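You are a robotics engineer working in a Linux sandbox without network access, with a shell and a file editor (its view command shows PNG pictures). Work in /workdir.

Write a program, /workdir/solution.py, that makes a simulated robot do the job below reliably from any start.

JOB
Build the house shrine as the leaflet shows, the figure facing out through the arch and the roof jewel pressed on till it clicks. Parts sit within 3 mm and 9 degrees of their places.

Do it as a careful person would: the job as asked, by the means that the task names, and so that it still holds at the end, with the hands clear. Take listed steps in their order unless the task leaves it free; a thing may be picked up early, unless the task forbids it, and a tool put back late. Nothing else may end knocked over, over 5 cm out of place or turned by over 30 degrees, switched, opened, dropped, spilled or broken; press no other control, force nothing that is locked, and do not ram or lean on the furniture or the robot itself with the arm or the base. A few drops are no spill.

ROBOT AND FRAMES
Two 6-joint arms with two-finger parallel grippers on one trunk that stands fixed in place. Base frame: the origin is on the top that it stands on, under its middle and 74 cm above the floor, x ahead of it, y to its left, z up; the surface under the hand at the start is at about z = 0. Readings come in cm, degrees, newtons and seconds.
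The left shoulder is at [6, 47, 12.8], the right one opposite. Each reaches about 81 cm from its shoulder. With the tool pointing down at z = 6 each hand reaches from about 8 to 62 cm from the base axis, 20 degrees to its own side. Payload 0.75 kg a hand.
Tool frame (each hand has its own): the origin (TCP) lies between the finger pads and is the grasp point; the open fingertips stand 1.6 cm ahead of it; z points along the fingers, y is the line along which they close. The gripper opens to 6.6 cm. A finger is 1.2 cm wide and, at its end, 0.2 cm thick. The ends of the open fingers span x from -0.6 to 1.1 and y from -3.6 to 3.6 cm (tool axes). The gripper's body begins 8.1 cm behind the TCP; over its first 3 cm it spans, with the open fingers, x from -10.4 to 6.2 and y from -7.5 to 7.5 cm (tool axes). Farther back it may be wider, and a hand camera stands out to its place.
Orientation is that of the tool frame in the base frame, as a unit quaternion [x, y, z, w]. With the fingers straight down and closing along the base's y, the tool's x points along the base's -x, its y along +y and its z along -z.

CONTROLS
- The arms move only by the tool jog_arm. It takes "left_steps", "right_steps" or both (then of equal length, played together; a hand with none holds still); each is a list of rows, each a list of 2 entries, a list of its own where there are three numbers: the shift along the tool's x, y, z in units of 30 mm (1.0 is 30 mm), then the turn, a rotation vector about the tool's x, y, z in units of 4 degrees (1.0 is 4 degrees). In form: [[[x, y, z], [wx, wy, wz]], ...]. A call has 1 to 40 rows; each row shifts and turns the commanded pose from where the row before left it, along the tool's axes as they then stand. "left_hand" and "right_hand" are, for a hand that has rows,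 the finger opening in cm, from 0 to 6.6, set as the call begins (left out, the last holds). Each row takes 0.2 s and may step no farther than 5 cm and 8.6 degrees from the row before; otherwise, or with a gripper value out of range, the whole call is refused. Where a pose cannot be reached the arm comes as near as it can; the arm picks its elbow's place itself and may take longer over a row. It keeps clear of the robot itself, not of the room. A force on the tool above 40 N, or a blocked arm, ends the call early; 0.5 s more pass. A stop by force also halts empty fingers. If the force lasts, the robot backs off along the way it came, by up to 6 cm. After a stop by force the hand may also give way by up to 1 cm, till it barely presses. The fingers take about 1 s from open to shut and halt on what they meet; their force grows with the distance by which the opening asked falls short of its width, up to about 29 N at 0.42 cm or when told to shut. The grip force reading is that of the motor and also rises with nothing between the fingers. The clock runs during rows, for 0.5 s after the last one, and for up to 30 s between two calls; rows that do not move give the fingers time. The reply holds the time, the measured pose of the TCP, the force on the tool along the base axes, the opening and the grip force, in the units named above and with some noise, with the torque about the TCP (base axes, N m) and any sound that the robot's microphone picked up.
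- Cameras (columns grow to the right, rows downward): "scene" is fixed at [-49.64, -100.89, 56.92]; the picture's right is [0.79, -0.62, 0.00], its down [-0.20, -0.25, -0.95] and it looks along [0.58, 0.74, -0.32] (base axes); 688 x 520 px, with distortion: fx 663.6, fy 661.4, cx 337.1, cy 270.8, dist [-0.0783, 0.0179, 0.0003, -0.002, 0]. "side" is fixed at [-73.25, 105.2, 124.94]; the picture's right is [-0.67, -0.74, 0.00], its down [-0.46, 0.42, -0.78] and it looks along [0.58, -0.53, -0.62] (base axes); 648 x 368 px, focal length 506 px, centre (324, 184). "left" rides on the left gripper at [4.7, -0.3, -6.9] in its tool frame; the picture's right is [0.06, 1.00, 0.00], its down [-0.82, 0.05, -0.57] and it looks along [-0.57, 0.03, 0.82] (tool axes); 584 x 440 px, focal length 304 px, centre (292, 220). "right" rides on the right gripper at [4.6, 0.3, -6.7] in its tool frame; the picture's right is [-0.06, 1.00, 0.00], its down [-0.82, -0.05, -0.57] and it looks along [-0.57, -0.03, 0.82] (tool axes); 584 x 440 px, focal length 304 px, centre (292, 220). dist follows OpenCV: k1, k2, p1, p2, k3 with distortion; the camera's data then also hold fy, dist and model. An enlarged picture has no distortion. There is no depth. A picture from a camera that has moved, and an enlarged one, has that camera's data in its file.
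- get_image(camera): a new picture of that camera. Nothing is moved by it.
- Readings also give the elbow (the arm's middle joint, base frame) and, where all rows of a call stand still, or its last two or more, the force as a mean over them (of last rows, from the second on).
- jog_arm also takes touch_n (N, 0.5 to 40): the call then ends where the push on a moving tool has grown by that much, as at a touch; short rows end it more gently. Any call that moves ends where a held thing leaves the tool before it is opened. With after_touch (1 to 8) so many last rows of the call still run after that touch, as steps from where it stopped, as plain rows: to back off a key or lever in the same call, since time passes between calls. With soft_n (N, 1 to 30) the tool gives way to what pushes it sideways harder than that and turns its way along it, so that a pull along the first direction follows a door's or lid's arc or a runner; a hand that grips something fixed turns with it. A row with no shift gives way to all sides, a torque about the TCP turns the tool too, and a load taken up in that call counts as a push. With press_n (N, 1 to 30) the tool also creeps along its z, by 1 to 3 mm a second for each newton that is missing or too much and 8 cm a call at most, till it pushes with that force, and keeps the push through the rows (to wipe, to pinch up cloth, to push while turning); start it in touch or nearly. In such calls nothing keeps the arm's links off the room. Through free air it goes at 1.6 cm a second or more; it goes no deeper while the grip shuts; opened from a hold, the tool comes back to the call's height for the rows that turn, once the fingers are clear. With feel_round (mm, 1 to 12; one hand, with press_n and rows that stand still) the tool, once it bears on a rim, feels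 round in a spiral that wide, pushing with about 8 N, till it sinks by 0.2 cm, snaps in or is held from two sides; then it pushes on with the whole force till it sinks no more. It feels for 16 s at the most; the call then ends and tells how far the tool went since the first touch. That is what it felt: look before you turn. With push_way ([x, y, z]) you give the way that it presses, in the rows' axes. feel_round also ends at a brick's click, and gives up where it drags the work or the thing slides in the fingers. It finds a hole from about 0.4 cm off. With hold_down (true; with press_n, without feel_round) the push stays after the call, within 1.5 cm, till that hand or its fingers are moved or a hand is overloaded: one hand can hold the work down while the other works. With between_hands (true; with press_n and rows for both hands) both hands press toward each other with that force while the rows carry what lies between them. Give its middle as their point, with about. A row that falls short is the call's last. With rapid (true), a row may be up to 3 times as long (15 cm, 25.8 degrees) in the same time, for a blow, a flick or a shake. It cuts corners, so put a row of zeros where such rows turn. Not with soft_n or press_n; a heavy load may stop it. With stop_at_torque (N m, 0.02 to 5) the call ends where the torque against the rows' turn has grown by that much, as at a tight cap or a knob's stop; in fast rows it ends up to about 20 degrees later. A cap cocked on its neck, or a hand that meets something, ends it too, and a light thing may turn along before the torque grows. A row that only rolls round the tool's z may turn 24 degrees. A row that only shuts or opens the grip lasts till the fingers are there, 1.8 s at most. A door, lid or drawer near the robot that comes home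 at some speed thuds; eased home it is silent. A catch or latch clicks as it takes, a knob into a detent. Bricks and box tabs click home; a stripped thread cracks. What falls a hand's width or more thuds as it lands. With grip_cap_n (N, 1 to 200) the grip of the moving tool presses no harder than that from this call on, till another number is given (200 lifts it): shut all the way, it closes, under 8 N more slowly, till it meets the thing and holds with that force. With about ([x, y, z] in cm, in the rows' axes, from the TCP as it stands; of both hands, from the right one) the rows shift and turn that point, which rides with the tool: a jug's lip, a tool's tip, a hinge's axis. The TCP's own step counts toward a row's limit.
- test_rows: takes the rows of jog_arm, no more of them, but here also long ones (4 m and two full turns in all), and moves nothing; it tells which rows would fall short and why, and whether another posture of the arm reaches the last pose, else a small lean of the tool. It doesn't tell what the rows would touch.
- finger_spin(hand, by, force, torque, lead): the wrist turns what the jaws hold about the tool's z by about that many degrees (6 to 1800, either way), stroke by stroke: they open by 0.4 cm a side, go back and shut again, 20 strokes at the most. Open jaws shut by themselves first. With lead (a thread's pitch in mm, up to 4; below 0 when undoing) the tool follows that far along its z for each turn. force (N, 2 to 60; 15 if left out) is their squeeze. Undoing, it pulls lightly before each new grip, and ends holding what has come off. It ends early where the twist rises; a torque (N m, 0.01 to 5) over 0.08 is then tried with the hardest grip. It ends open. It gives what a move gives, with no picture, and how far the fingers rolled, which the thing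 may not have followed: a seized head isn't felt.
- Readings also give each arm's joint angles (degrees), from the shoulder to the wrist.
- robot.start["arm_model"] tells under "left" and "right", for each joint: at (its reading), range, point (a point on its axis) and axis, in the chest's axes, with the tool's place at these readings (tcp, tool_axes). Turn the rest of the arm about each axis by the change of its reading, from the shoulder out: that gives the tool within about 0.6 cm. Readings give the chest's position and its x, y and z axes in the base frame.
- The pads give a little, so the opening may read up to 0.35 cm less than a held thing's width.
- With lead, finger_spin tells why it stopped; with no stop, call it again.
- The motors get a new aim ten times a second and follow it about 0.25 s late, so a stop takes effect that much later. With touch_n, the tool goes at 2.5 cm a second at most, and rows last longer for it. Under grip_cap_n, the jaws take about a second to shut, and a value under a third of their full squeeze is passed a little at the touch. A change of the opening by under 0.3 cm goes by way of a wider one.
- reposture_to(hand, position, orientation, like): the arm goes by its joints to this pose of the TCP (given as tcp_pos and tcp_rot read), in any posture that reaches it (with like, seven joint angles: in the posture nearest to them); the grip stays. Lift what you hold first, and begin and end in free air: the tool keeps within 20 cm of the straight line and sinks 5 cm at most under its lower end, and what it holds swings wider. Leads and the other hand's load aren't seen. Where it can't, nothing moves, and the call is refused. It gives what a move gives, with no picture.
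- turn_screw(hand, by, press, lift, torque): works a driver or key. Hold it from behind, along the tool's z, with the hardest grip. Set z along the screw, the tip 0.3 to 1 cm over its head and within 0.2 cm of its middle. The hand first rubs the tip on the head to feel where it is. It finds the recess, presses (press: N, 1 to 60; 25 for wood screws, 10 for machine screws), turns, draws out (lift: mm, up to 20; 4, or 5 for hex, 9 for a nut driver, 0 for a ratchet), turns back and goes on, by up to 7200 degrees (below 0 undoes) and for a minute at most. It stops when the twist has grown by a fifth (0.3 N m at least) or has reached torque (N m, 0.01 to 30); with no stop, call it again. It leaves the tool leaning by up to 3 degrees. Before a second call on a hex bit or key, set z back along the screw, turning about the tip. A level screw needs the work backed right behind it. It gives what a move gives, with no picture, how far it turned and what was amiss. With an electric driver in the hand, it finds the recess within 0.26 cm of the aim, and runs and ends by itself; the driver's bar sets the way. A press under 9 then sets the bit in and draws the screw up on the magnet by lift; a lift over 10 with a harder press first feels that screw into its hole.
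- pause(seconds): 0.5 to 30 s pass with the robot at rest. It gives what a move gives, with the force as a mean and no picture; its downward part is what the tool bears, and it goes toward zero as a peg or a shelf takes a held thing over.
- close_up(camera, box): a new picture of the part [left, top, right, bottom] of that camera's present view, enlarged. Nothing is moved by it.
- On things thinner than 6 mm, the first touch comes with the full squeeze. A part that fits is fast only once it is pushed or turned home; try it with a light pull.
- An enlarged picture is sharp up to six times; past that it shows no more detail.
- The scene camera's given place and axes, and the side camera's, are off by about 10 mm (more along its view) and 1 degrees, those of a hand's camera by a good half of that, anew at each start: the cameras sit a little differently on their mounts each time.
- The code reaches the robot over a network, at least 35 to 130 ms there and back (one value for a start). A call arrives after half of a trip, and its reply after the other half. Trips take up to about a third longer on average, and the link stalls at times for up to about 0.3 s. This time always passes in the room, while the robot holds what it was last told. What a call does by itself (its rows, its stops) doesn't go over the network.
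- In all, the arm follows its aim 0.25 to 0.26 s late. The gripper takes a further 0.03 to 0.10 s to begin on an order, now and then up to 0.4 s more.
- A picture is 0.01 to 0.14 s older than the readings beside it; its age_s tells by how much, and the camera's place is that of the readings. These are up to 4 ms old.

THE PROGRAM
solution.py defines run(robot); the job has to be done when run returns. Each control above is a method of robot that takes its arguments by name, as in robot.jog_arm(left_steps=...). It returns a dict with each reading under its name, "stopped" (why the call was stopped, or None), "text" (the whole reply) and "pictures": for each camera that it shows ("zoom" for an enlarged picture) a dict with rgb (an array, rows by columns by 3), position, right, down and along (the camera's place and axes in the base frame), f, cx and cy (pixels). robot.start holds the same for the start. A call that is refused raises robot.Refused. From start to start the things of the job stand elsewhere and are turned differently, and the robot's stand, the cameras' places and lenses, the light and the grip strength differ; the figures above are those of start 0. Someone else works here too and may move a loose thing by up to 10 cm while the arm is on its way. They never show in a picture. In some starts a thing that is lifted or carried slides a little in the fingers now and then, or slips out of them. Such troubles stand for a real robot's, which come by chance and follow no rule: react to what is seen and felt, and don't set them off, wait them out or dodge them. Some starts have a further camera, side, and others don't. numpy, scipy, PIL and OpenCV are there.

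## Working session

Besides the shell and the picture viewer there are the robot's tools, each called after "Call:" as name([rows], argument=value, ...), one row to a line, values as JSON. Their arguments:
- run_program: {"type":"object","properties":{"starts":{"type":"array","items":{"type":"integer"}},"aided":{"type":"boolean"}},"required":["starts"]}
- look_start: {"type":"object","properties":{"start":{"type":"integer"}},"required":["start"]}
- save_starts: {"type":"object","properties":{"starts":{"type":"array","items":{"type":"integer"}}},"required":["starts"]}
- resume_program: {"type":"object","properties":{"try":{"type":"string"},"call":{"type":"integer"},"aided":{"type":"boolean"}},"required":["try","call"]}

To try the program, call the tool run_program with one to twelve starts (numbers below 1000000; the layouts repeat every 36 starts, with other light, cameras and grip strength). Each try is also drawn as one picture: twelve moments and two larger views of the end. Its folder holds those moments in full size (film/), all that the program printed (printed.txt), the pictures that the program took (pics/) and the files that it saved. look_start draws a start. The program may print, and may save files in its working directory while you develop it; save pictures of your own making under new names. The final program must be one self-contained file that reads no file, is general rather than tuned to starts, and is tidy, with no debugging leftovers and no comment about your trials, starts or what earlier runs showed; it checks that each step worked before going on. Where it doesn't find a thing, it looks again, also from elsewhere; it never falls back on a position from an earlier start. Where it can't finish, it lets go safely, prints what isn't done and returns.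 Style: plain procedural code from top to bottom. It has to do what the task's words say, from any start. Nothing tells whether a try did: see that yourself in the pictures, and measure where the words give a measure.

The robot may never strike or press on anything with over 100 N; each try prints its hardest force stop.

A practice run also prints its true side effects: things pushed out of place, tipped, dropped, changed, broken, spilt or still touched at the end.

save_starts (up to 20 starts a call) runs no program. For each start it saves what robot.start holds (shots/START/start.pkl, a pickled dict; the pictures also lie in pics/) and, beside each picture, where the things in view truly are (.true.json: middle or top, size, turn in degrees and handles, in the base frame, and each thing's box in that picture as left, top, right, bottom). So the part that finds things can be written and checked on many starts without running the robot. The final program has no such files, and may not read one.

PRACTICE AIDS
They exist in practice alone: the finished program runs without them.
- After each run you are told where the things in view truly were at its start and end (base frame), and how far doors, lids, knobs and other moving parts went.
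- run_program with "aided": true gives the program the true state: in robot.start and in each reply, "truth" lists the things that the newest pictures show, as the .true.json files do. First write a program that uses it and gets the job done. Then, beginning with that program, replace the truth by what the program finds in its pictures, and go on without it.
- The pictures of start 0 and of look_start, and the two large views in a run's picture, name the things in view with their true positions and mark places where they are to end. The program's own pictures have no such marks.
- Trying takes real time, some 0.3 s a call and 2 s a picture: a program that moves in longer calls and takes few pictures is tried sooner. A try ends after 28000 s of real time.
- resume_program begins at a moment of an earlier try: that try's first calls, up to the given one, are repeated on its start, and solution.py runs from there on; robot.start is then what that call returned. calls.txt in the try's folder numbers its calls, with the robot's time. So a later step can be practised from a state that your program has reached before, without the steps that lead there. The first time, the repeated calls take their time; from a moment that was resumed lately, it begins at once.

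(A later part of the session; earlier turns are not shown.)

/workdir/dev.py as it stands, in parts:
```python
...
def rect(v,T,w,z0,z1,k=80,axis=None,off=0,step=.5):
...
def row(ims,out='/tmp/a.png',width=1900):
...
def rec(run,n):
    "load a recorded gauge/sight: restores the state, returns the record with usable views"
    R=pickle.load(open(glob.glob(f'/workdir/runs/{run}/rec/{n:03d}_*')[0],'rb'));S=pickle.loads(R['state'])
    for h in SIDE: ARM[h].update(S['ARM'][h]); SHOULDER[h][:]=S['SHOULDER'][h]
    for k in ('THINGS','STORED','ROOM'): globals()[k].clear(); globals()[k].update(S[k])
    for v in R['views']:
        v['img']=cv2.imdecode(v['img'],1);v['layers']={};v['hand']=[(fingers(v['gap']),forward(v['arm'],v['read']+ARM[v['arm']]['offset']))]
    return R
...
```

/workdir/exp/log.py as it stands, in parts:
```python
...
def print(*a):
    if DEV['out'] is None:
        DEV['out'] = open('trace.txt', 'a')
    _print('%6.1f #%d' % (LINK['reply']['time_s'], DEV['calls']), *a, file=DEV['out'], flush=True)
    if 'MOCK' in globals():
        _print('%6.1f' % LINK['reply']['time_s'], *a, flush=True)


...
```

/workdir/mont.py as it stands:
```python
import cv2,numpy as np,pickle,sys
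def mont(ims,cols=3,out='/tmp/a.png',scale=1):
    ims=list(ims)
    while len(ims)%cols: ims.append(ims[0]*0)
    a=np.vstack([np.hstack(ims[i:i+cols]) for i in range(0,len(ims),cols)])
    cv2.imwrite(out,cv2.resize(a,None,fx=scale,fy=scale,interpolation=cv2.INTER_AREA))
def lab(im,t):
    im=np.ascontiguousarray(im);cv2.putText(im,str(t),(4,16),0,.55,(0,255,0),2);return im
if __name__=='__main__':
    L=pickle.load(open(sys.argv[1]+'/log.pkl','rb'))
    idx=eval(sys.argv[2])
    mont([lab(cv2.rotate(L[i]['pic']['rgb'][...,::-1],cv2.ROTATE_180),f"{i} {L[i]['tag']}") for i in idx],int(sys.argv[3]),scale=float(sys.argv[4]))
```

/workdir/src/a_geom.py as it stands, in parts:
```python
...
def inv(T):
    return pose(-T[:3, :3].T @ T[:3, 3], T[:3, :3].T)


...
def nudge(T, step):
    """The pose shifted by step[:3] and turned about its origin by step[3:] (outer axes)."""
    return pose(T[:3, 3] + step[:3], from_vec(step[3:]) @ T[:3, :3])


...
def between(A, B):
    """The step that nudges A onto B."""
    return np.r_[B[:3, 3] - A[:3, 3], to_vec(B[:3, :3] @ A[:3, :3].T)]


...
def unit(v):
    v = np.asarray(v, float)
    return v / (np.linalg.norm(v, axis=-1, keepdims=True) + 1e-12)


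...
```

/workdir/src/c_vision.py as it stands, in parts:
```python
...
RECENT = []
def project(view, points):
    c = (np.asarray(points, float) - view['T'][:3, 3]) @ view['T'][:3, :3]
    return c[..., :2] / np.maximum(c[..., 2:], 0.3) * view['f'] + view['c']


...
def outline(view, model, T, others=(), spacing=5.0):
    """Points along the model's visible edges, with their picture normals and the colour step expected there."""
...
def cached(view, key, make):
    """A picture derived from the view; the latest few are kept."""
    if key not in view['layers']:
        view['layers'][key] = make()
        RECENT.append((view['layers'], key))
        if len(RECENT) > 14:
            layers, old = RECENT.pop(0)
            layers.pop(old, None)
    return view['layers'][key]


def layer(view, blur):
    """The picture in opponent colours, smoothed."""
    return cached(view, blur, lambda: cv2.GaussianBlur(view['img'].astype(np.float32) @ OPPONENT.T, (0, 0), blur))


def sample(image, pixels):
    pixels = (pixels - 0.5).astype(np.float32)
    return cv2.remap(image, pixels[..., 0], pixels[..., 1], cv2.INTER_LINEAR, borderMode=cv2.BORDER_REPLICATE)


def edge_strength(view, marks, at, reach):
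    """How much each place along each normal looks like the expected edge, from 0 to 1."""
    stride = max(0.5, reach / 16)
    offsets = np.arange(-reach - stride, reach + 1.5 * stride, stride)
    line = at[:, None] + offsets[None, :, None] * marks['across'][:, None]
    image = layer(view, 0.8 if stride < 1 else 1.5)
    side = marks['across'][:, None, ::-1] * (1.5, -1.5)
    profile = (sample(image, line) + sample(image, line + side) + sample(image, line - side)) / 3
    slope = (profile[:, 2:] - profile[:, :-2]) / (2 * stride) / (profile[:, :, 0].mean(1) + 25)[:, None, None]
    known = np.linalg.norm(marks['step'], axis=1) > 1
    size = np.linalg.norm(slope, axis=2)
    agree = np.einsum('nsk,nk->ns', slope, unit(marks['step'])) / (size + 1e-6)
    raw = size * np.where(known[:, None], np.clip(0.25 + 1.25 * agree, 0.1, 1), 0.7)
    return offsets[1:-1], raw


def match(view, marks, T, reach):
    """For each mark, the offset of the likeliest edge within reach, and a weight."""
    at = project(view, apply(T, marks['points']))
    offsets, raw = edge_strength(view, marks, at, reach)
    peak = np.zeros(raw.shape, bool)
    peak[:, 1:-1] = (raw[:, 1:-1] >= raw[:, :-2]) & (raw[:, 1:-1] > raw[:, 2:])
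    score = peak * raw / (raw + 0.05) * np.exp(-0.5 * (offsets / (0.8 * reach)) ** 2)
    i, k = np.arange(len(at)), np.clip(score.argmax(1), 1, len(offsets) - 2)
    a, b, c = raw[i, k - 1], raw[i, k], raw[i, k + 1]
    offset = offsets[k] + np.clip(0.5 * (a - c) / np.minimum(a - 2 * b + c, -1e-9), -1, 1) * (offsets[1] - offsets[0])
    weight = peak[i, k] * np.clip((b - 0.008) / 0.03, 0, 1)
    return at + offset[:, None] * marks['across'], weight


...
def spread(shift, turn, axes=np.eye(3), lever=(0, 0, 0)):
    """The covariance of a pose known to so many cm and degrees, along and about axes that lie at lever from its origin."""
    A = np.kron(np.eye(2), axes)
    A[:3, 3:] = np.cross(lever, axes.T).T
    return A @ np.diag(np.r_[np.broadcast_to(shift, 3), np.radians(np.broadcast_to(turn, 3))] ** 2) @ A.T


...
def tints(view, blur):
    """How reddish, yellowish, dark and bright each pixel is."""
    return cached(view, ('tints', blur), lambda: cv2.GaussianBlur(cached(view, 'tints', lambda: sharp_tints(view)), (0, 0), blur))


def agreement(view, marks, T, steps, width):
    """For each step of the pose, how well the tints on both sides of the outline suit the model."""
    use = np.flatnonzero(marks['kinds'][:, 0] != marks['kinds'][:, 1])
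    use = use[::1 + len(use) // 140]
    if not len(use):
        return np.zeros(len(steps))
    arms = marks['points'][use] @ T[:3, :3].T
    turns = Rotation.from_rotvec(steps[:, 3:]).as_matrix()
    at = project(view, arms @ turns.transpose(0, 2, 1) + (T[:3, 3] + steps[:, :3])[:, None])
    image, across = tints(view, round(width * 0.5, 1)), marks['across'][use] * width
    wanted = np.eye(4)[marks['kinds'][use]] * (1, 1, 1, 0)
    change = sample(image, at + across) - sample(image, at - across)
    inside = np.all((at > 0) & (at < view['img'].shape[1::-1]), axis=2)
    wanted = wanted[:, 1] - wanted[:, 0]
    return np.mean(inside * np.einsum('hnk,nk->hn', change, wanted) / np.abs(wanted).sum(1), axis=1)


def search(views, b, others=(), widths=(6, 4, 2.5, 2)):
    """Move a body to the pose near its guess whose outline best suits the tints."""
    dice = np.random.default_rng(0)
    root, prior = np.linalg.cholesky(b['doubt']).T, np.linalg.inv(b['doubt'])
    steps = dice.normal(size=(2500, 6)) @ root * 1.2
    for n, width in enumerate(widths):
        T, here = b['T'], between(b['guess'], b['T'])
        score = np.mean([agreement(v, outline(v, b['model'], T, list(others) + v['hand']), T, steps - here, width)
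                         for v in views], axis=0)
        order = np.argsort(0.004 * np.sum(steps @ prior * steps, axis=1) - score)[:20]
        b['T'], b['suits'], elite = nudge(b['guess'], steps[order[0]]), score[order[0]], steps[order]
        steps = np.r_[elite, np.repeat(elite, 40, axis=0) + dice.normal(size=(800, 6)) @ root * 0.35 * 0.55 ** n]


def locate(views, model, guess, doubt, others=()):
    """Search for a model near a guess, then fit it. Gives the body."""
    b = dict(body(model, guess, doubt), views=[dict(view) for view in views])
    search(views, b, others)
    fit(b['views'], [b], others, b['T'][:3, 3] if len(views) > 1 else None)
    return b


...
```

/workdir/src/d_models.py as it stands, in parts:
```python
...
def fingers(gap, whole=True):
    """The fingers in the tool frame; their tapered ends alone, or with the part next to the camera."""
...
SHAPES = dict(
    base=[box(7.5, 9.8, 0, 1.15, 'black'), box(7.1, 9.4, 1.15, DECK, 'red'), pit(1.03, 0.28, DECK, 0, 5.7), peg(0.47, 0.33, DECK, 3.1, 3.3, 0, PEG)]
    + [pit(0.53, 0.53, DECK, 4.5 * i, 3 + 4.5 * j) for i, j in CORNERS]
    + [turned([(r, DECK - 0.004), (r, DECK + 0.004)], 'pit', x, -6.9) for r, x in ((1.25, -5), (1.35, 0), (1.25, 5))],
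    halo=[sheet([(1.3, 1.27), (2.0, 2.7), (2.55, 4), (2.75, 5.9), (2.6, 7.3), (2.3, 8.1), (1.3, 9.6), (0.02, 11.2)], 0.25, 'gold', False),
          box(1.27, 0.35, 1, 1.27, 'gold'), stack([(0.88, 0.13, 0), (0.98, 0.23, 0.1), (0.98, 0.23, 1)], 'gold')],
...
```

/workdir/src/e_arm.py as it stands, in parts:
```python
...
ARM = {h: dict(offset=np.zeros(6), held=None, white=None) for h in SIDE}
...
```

View /tmp/a.png

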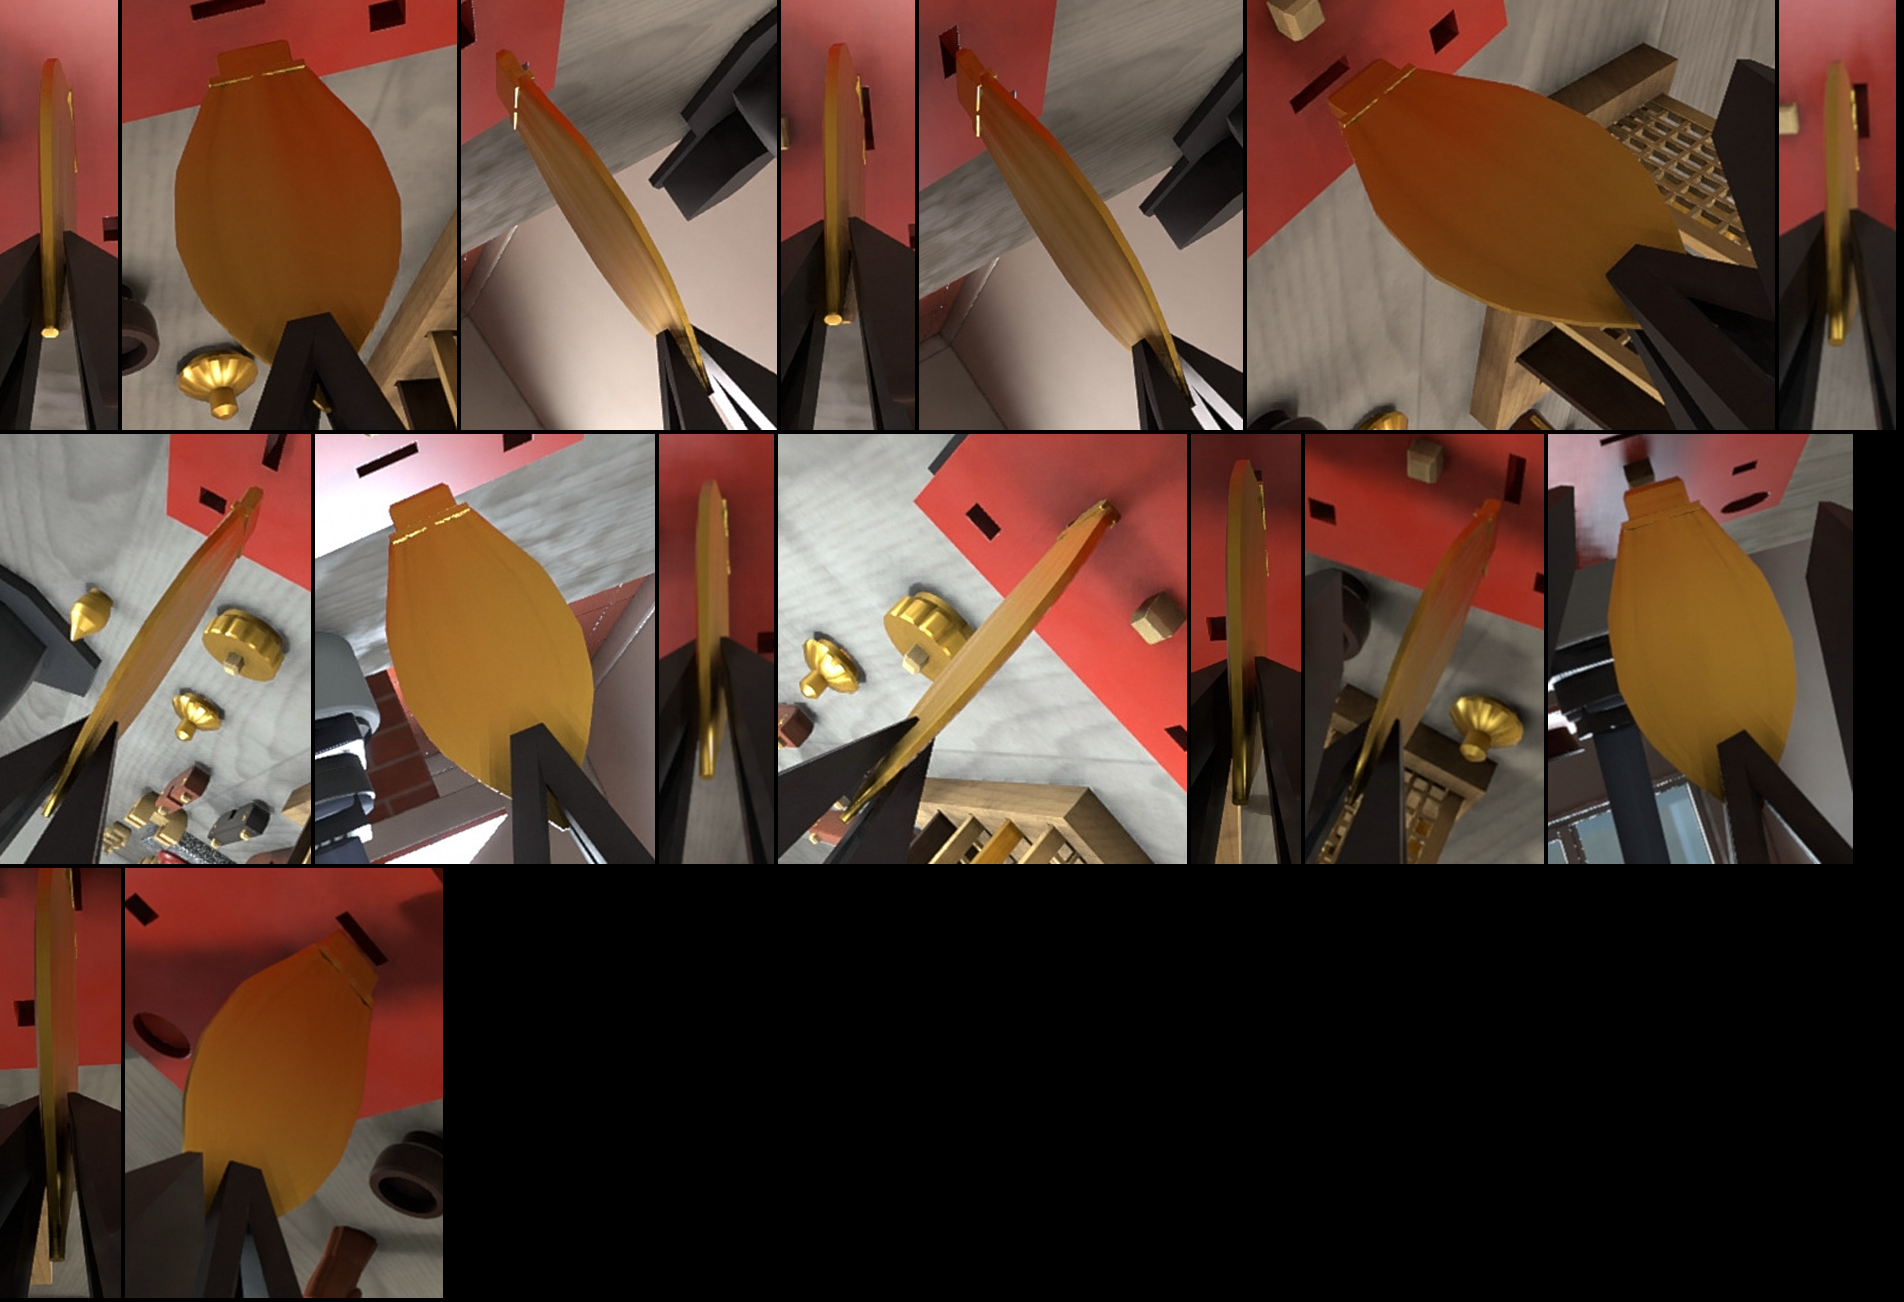

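```bash
cd /workdir && cp -r src src_019 && python - <<'EOF'
s=open('src/c_vision.py').read()
a=s.index("def agreement(");b=s.index("def locate(")
s=s[:a]+'''def agreement(view, marks, T, steps, width):
    """For each step of the pose, how well the tints on both sides of the outline suit the model, and how marked an edge lies between them."""
    use = slice(None, None, 1 + len(marks['t']) // 160)
    arms, kinds, step = marks['points'][use] @ T[:3, :3].T, marks['kinds'][use], marks['step'][use]
    if len(arms) < 4:
        return np.zeros((2, len(steps)))
    turns = Rotation.from_rotvec(steps[:, 3:]).as_matrix()
    at = np.float32(project(view, arms @ turns.transpose(0, 2, 1) + (T[:3, 3] + steps[:, :3])[:, None]))
    across, blur = np.float32(marks['across'][use] * width), round(width * 0.5, 1)
    inside = np.all((at > 0) & (at < view['img'].shape[1::-1]), axis=2)
    wanted = np.diff(np.eye(4)[kinds] * (1, 1, 1, 0), axis=1)[:, 0]
    size = np.abs(wanted).sum(1, keepdims=True)
    change = sample(tints(view, blur), at + across) - sample(tints(view, blur), at - across)
    suits = np.sum(inside * np.einsum('hnk,nk->hn', change, np.float32(wanted / np.maximum(size, 1))), axis=1) / max(np.sum(size > 0), 1)
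    ahead, behind = (sample(layer(view, blur), at + across * side) for side in (0.7, -0.7))
    raw = edge_likeness((ahead - behind) / ((ahead + behind)[..., :1] / 2 + 25), step)
    return np.array([suits, np.mean(inside * raw / (raw + 0.2), axis=1)])


def search(views, b, others=(), widths=(6, 4, 2.5, 1.6)):
    """Move a body to the pose near its guess whose outline best suits the pictures."""
    dice = np.random.default_rng(0)
    root, prior = np.linalg.cholesky(b['doubt']).T, np.linalg.inv(b['doubt'])
    steps = np.r_[np.zeros((1, 6)), dice.normal(size=(1500, 6)) @ root * dice.uniform(0.5, 1.4, (1500, 1))]
    for n, width in enumerate(widths):
        T, here = b['T'], between(b['guess'], b['T'])
        suits, edges = np.mean([agreement(v, outline(v, b['model'], T, list(others) + v['hand']), T, steps - here, width) for v in views], axis=0)
        order = np.argsort(0.004 * np.sum(steps @ prior * steps, axis=1) - 0.6 * suits - edges)[:20]
        b['T'], b['suits'], elite = nudge(b['guess'], steps[order[0]]), suits[order[0]], steps[order]
        steps = np.r_[elite, np.repeat(elite, 30, axis=0) + dice.normal(size=(600, 6)) @ root * 0.35 * 0.55 ** n]


'''+s[b:]
a=s.index("def edge_strength(");b=s.index("def match(")
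s=s[:a]+'''def edge_likeness(change, step):
    """The size of changes of colour, counted less where they go against each mark's expected step."""
    size = np.sqrt(np.einsum('...k,...k', change, change))
    agree = np.einsum('...k,...k', change, np.float32(unit(step))) / (size + 1e-6)
    return size * np.where(np.any(step, axis=-1), np.clip(0.25 + 1.25 * agree, 0.1, 1), np.float32(0.7))


def edge_strength(view, marks, at, reach):
    """How much each place along each normal looks like the expected edge."""
    stride = max(0.5, reach / 16)
    offsets = np.arange(-reach - stride, reach + 1.5 * stride, stride)
    line = at[:, None] + offsets[None, :, None] * marks['across'][:, None]
    image = layer(view, 0.8 if stride < 1 else 1.5)
    side = marks['across'][:, None, ::-1] * (1.5, -1.5)
    profile = (sample(image, line) + sample(image, line + side) + sample(image, line - side)) / 3
    slope = (profile[:, 2:] - profile[:, :-2]) / np.float32(2 * stride) / (profile[:, :, 0].mean(1) + 25)[:, None, None]
    return offsets[1:-1], edge_likeness(slope, marks['step'][:, None])


'''+s[b:]
s=s.replace("if len(RECENT) > 14:","if len(RECENT) > 30:")
open('src/c_vision.py','w').write(s)
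EOF
cat > t.py <<'EOF'
from dev import *
import time
ims=[]
for run,n,i in (('019_start16',3,1),('019_start16',7,2),('019_start5',6,2),('019_start2',5,2),('019_start2',20,1)):
    R=rec(run,n);i=min(i,len(R['views'])-1);v=R['views'][i]
    t=time.time();b=locate([v],SHAPES['halo'],R['T'] if R['T'] is not None else R['guess'],spread(.4,2.),[(fingers(.4),ARM[R['h']]['tool'])]);print(time.time()-t,b['share'],b['suits'])
    ims.append(rect(v,b['T'],3.2,-.5,11.5,k=70,axis=(0,1,0),off=.15))
row(ims,width=2300)
EOF
python t.py
```

```text
0.25498366355895996 0.8673319239525279 0.4876302490234375
0.17814159393310547 0.7967192048479796 0.22483064234256744
0.2117142677307129 0.8686983335268247 0.7488488822147764
0.2173459529876709 0.7828236241494456 0.6067283267066592
0.2172410488128662 0.5890148387235754 0.5963717441932828
```

View /tmp/a.png

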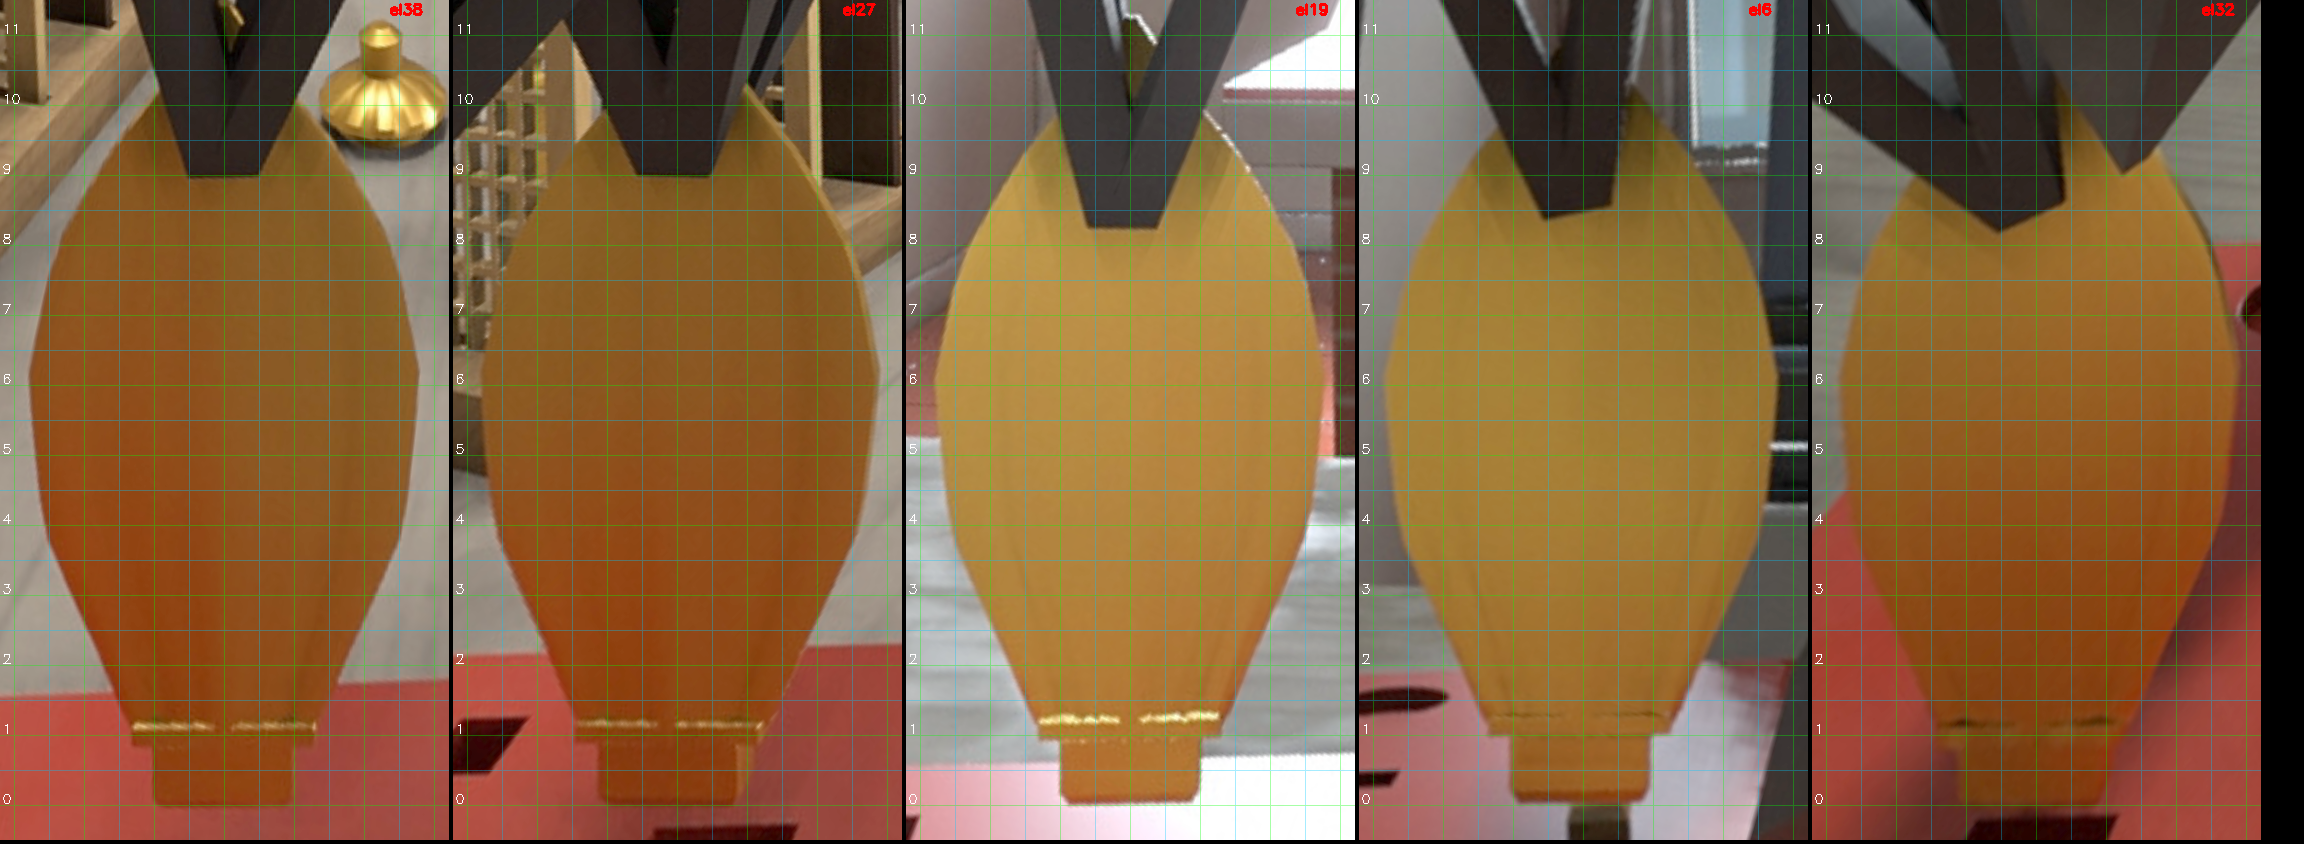

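```bash
cd /workdir; ls; wc -l src/*.py exp/log.py mock.py dev.py
```

```text
__pycache__
build.sh
dev.py
exp
layouts
layouts.py
mock.py
mont.py
pics
runs
shots
show.py
solution.py
src
src_019
src_old
start0
t.py
t2.py
tools_truth.py
   131 src/a_geom.py
    68 src/b_kin.py
   289 src/c_vision.py
    88 src/d_models.py
   136 src/e_arm.py
   203 src/f_plan.py
   215 src/g_find.py
   102 src/h_learn.py
   195 src/i_grip.py
   197 src/j_handle.py
   163 src/k_build.py
    12 src/l_main.py
   176 exp/log.py
   110 mock.py
   155 dev.py
  2240 total
```

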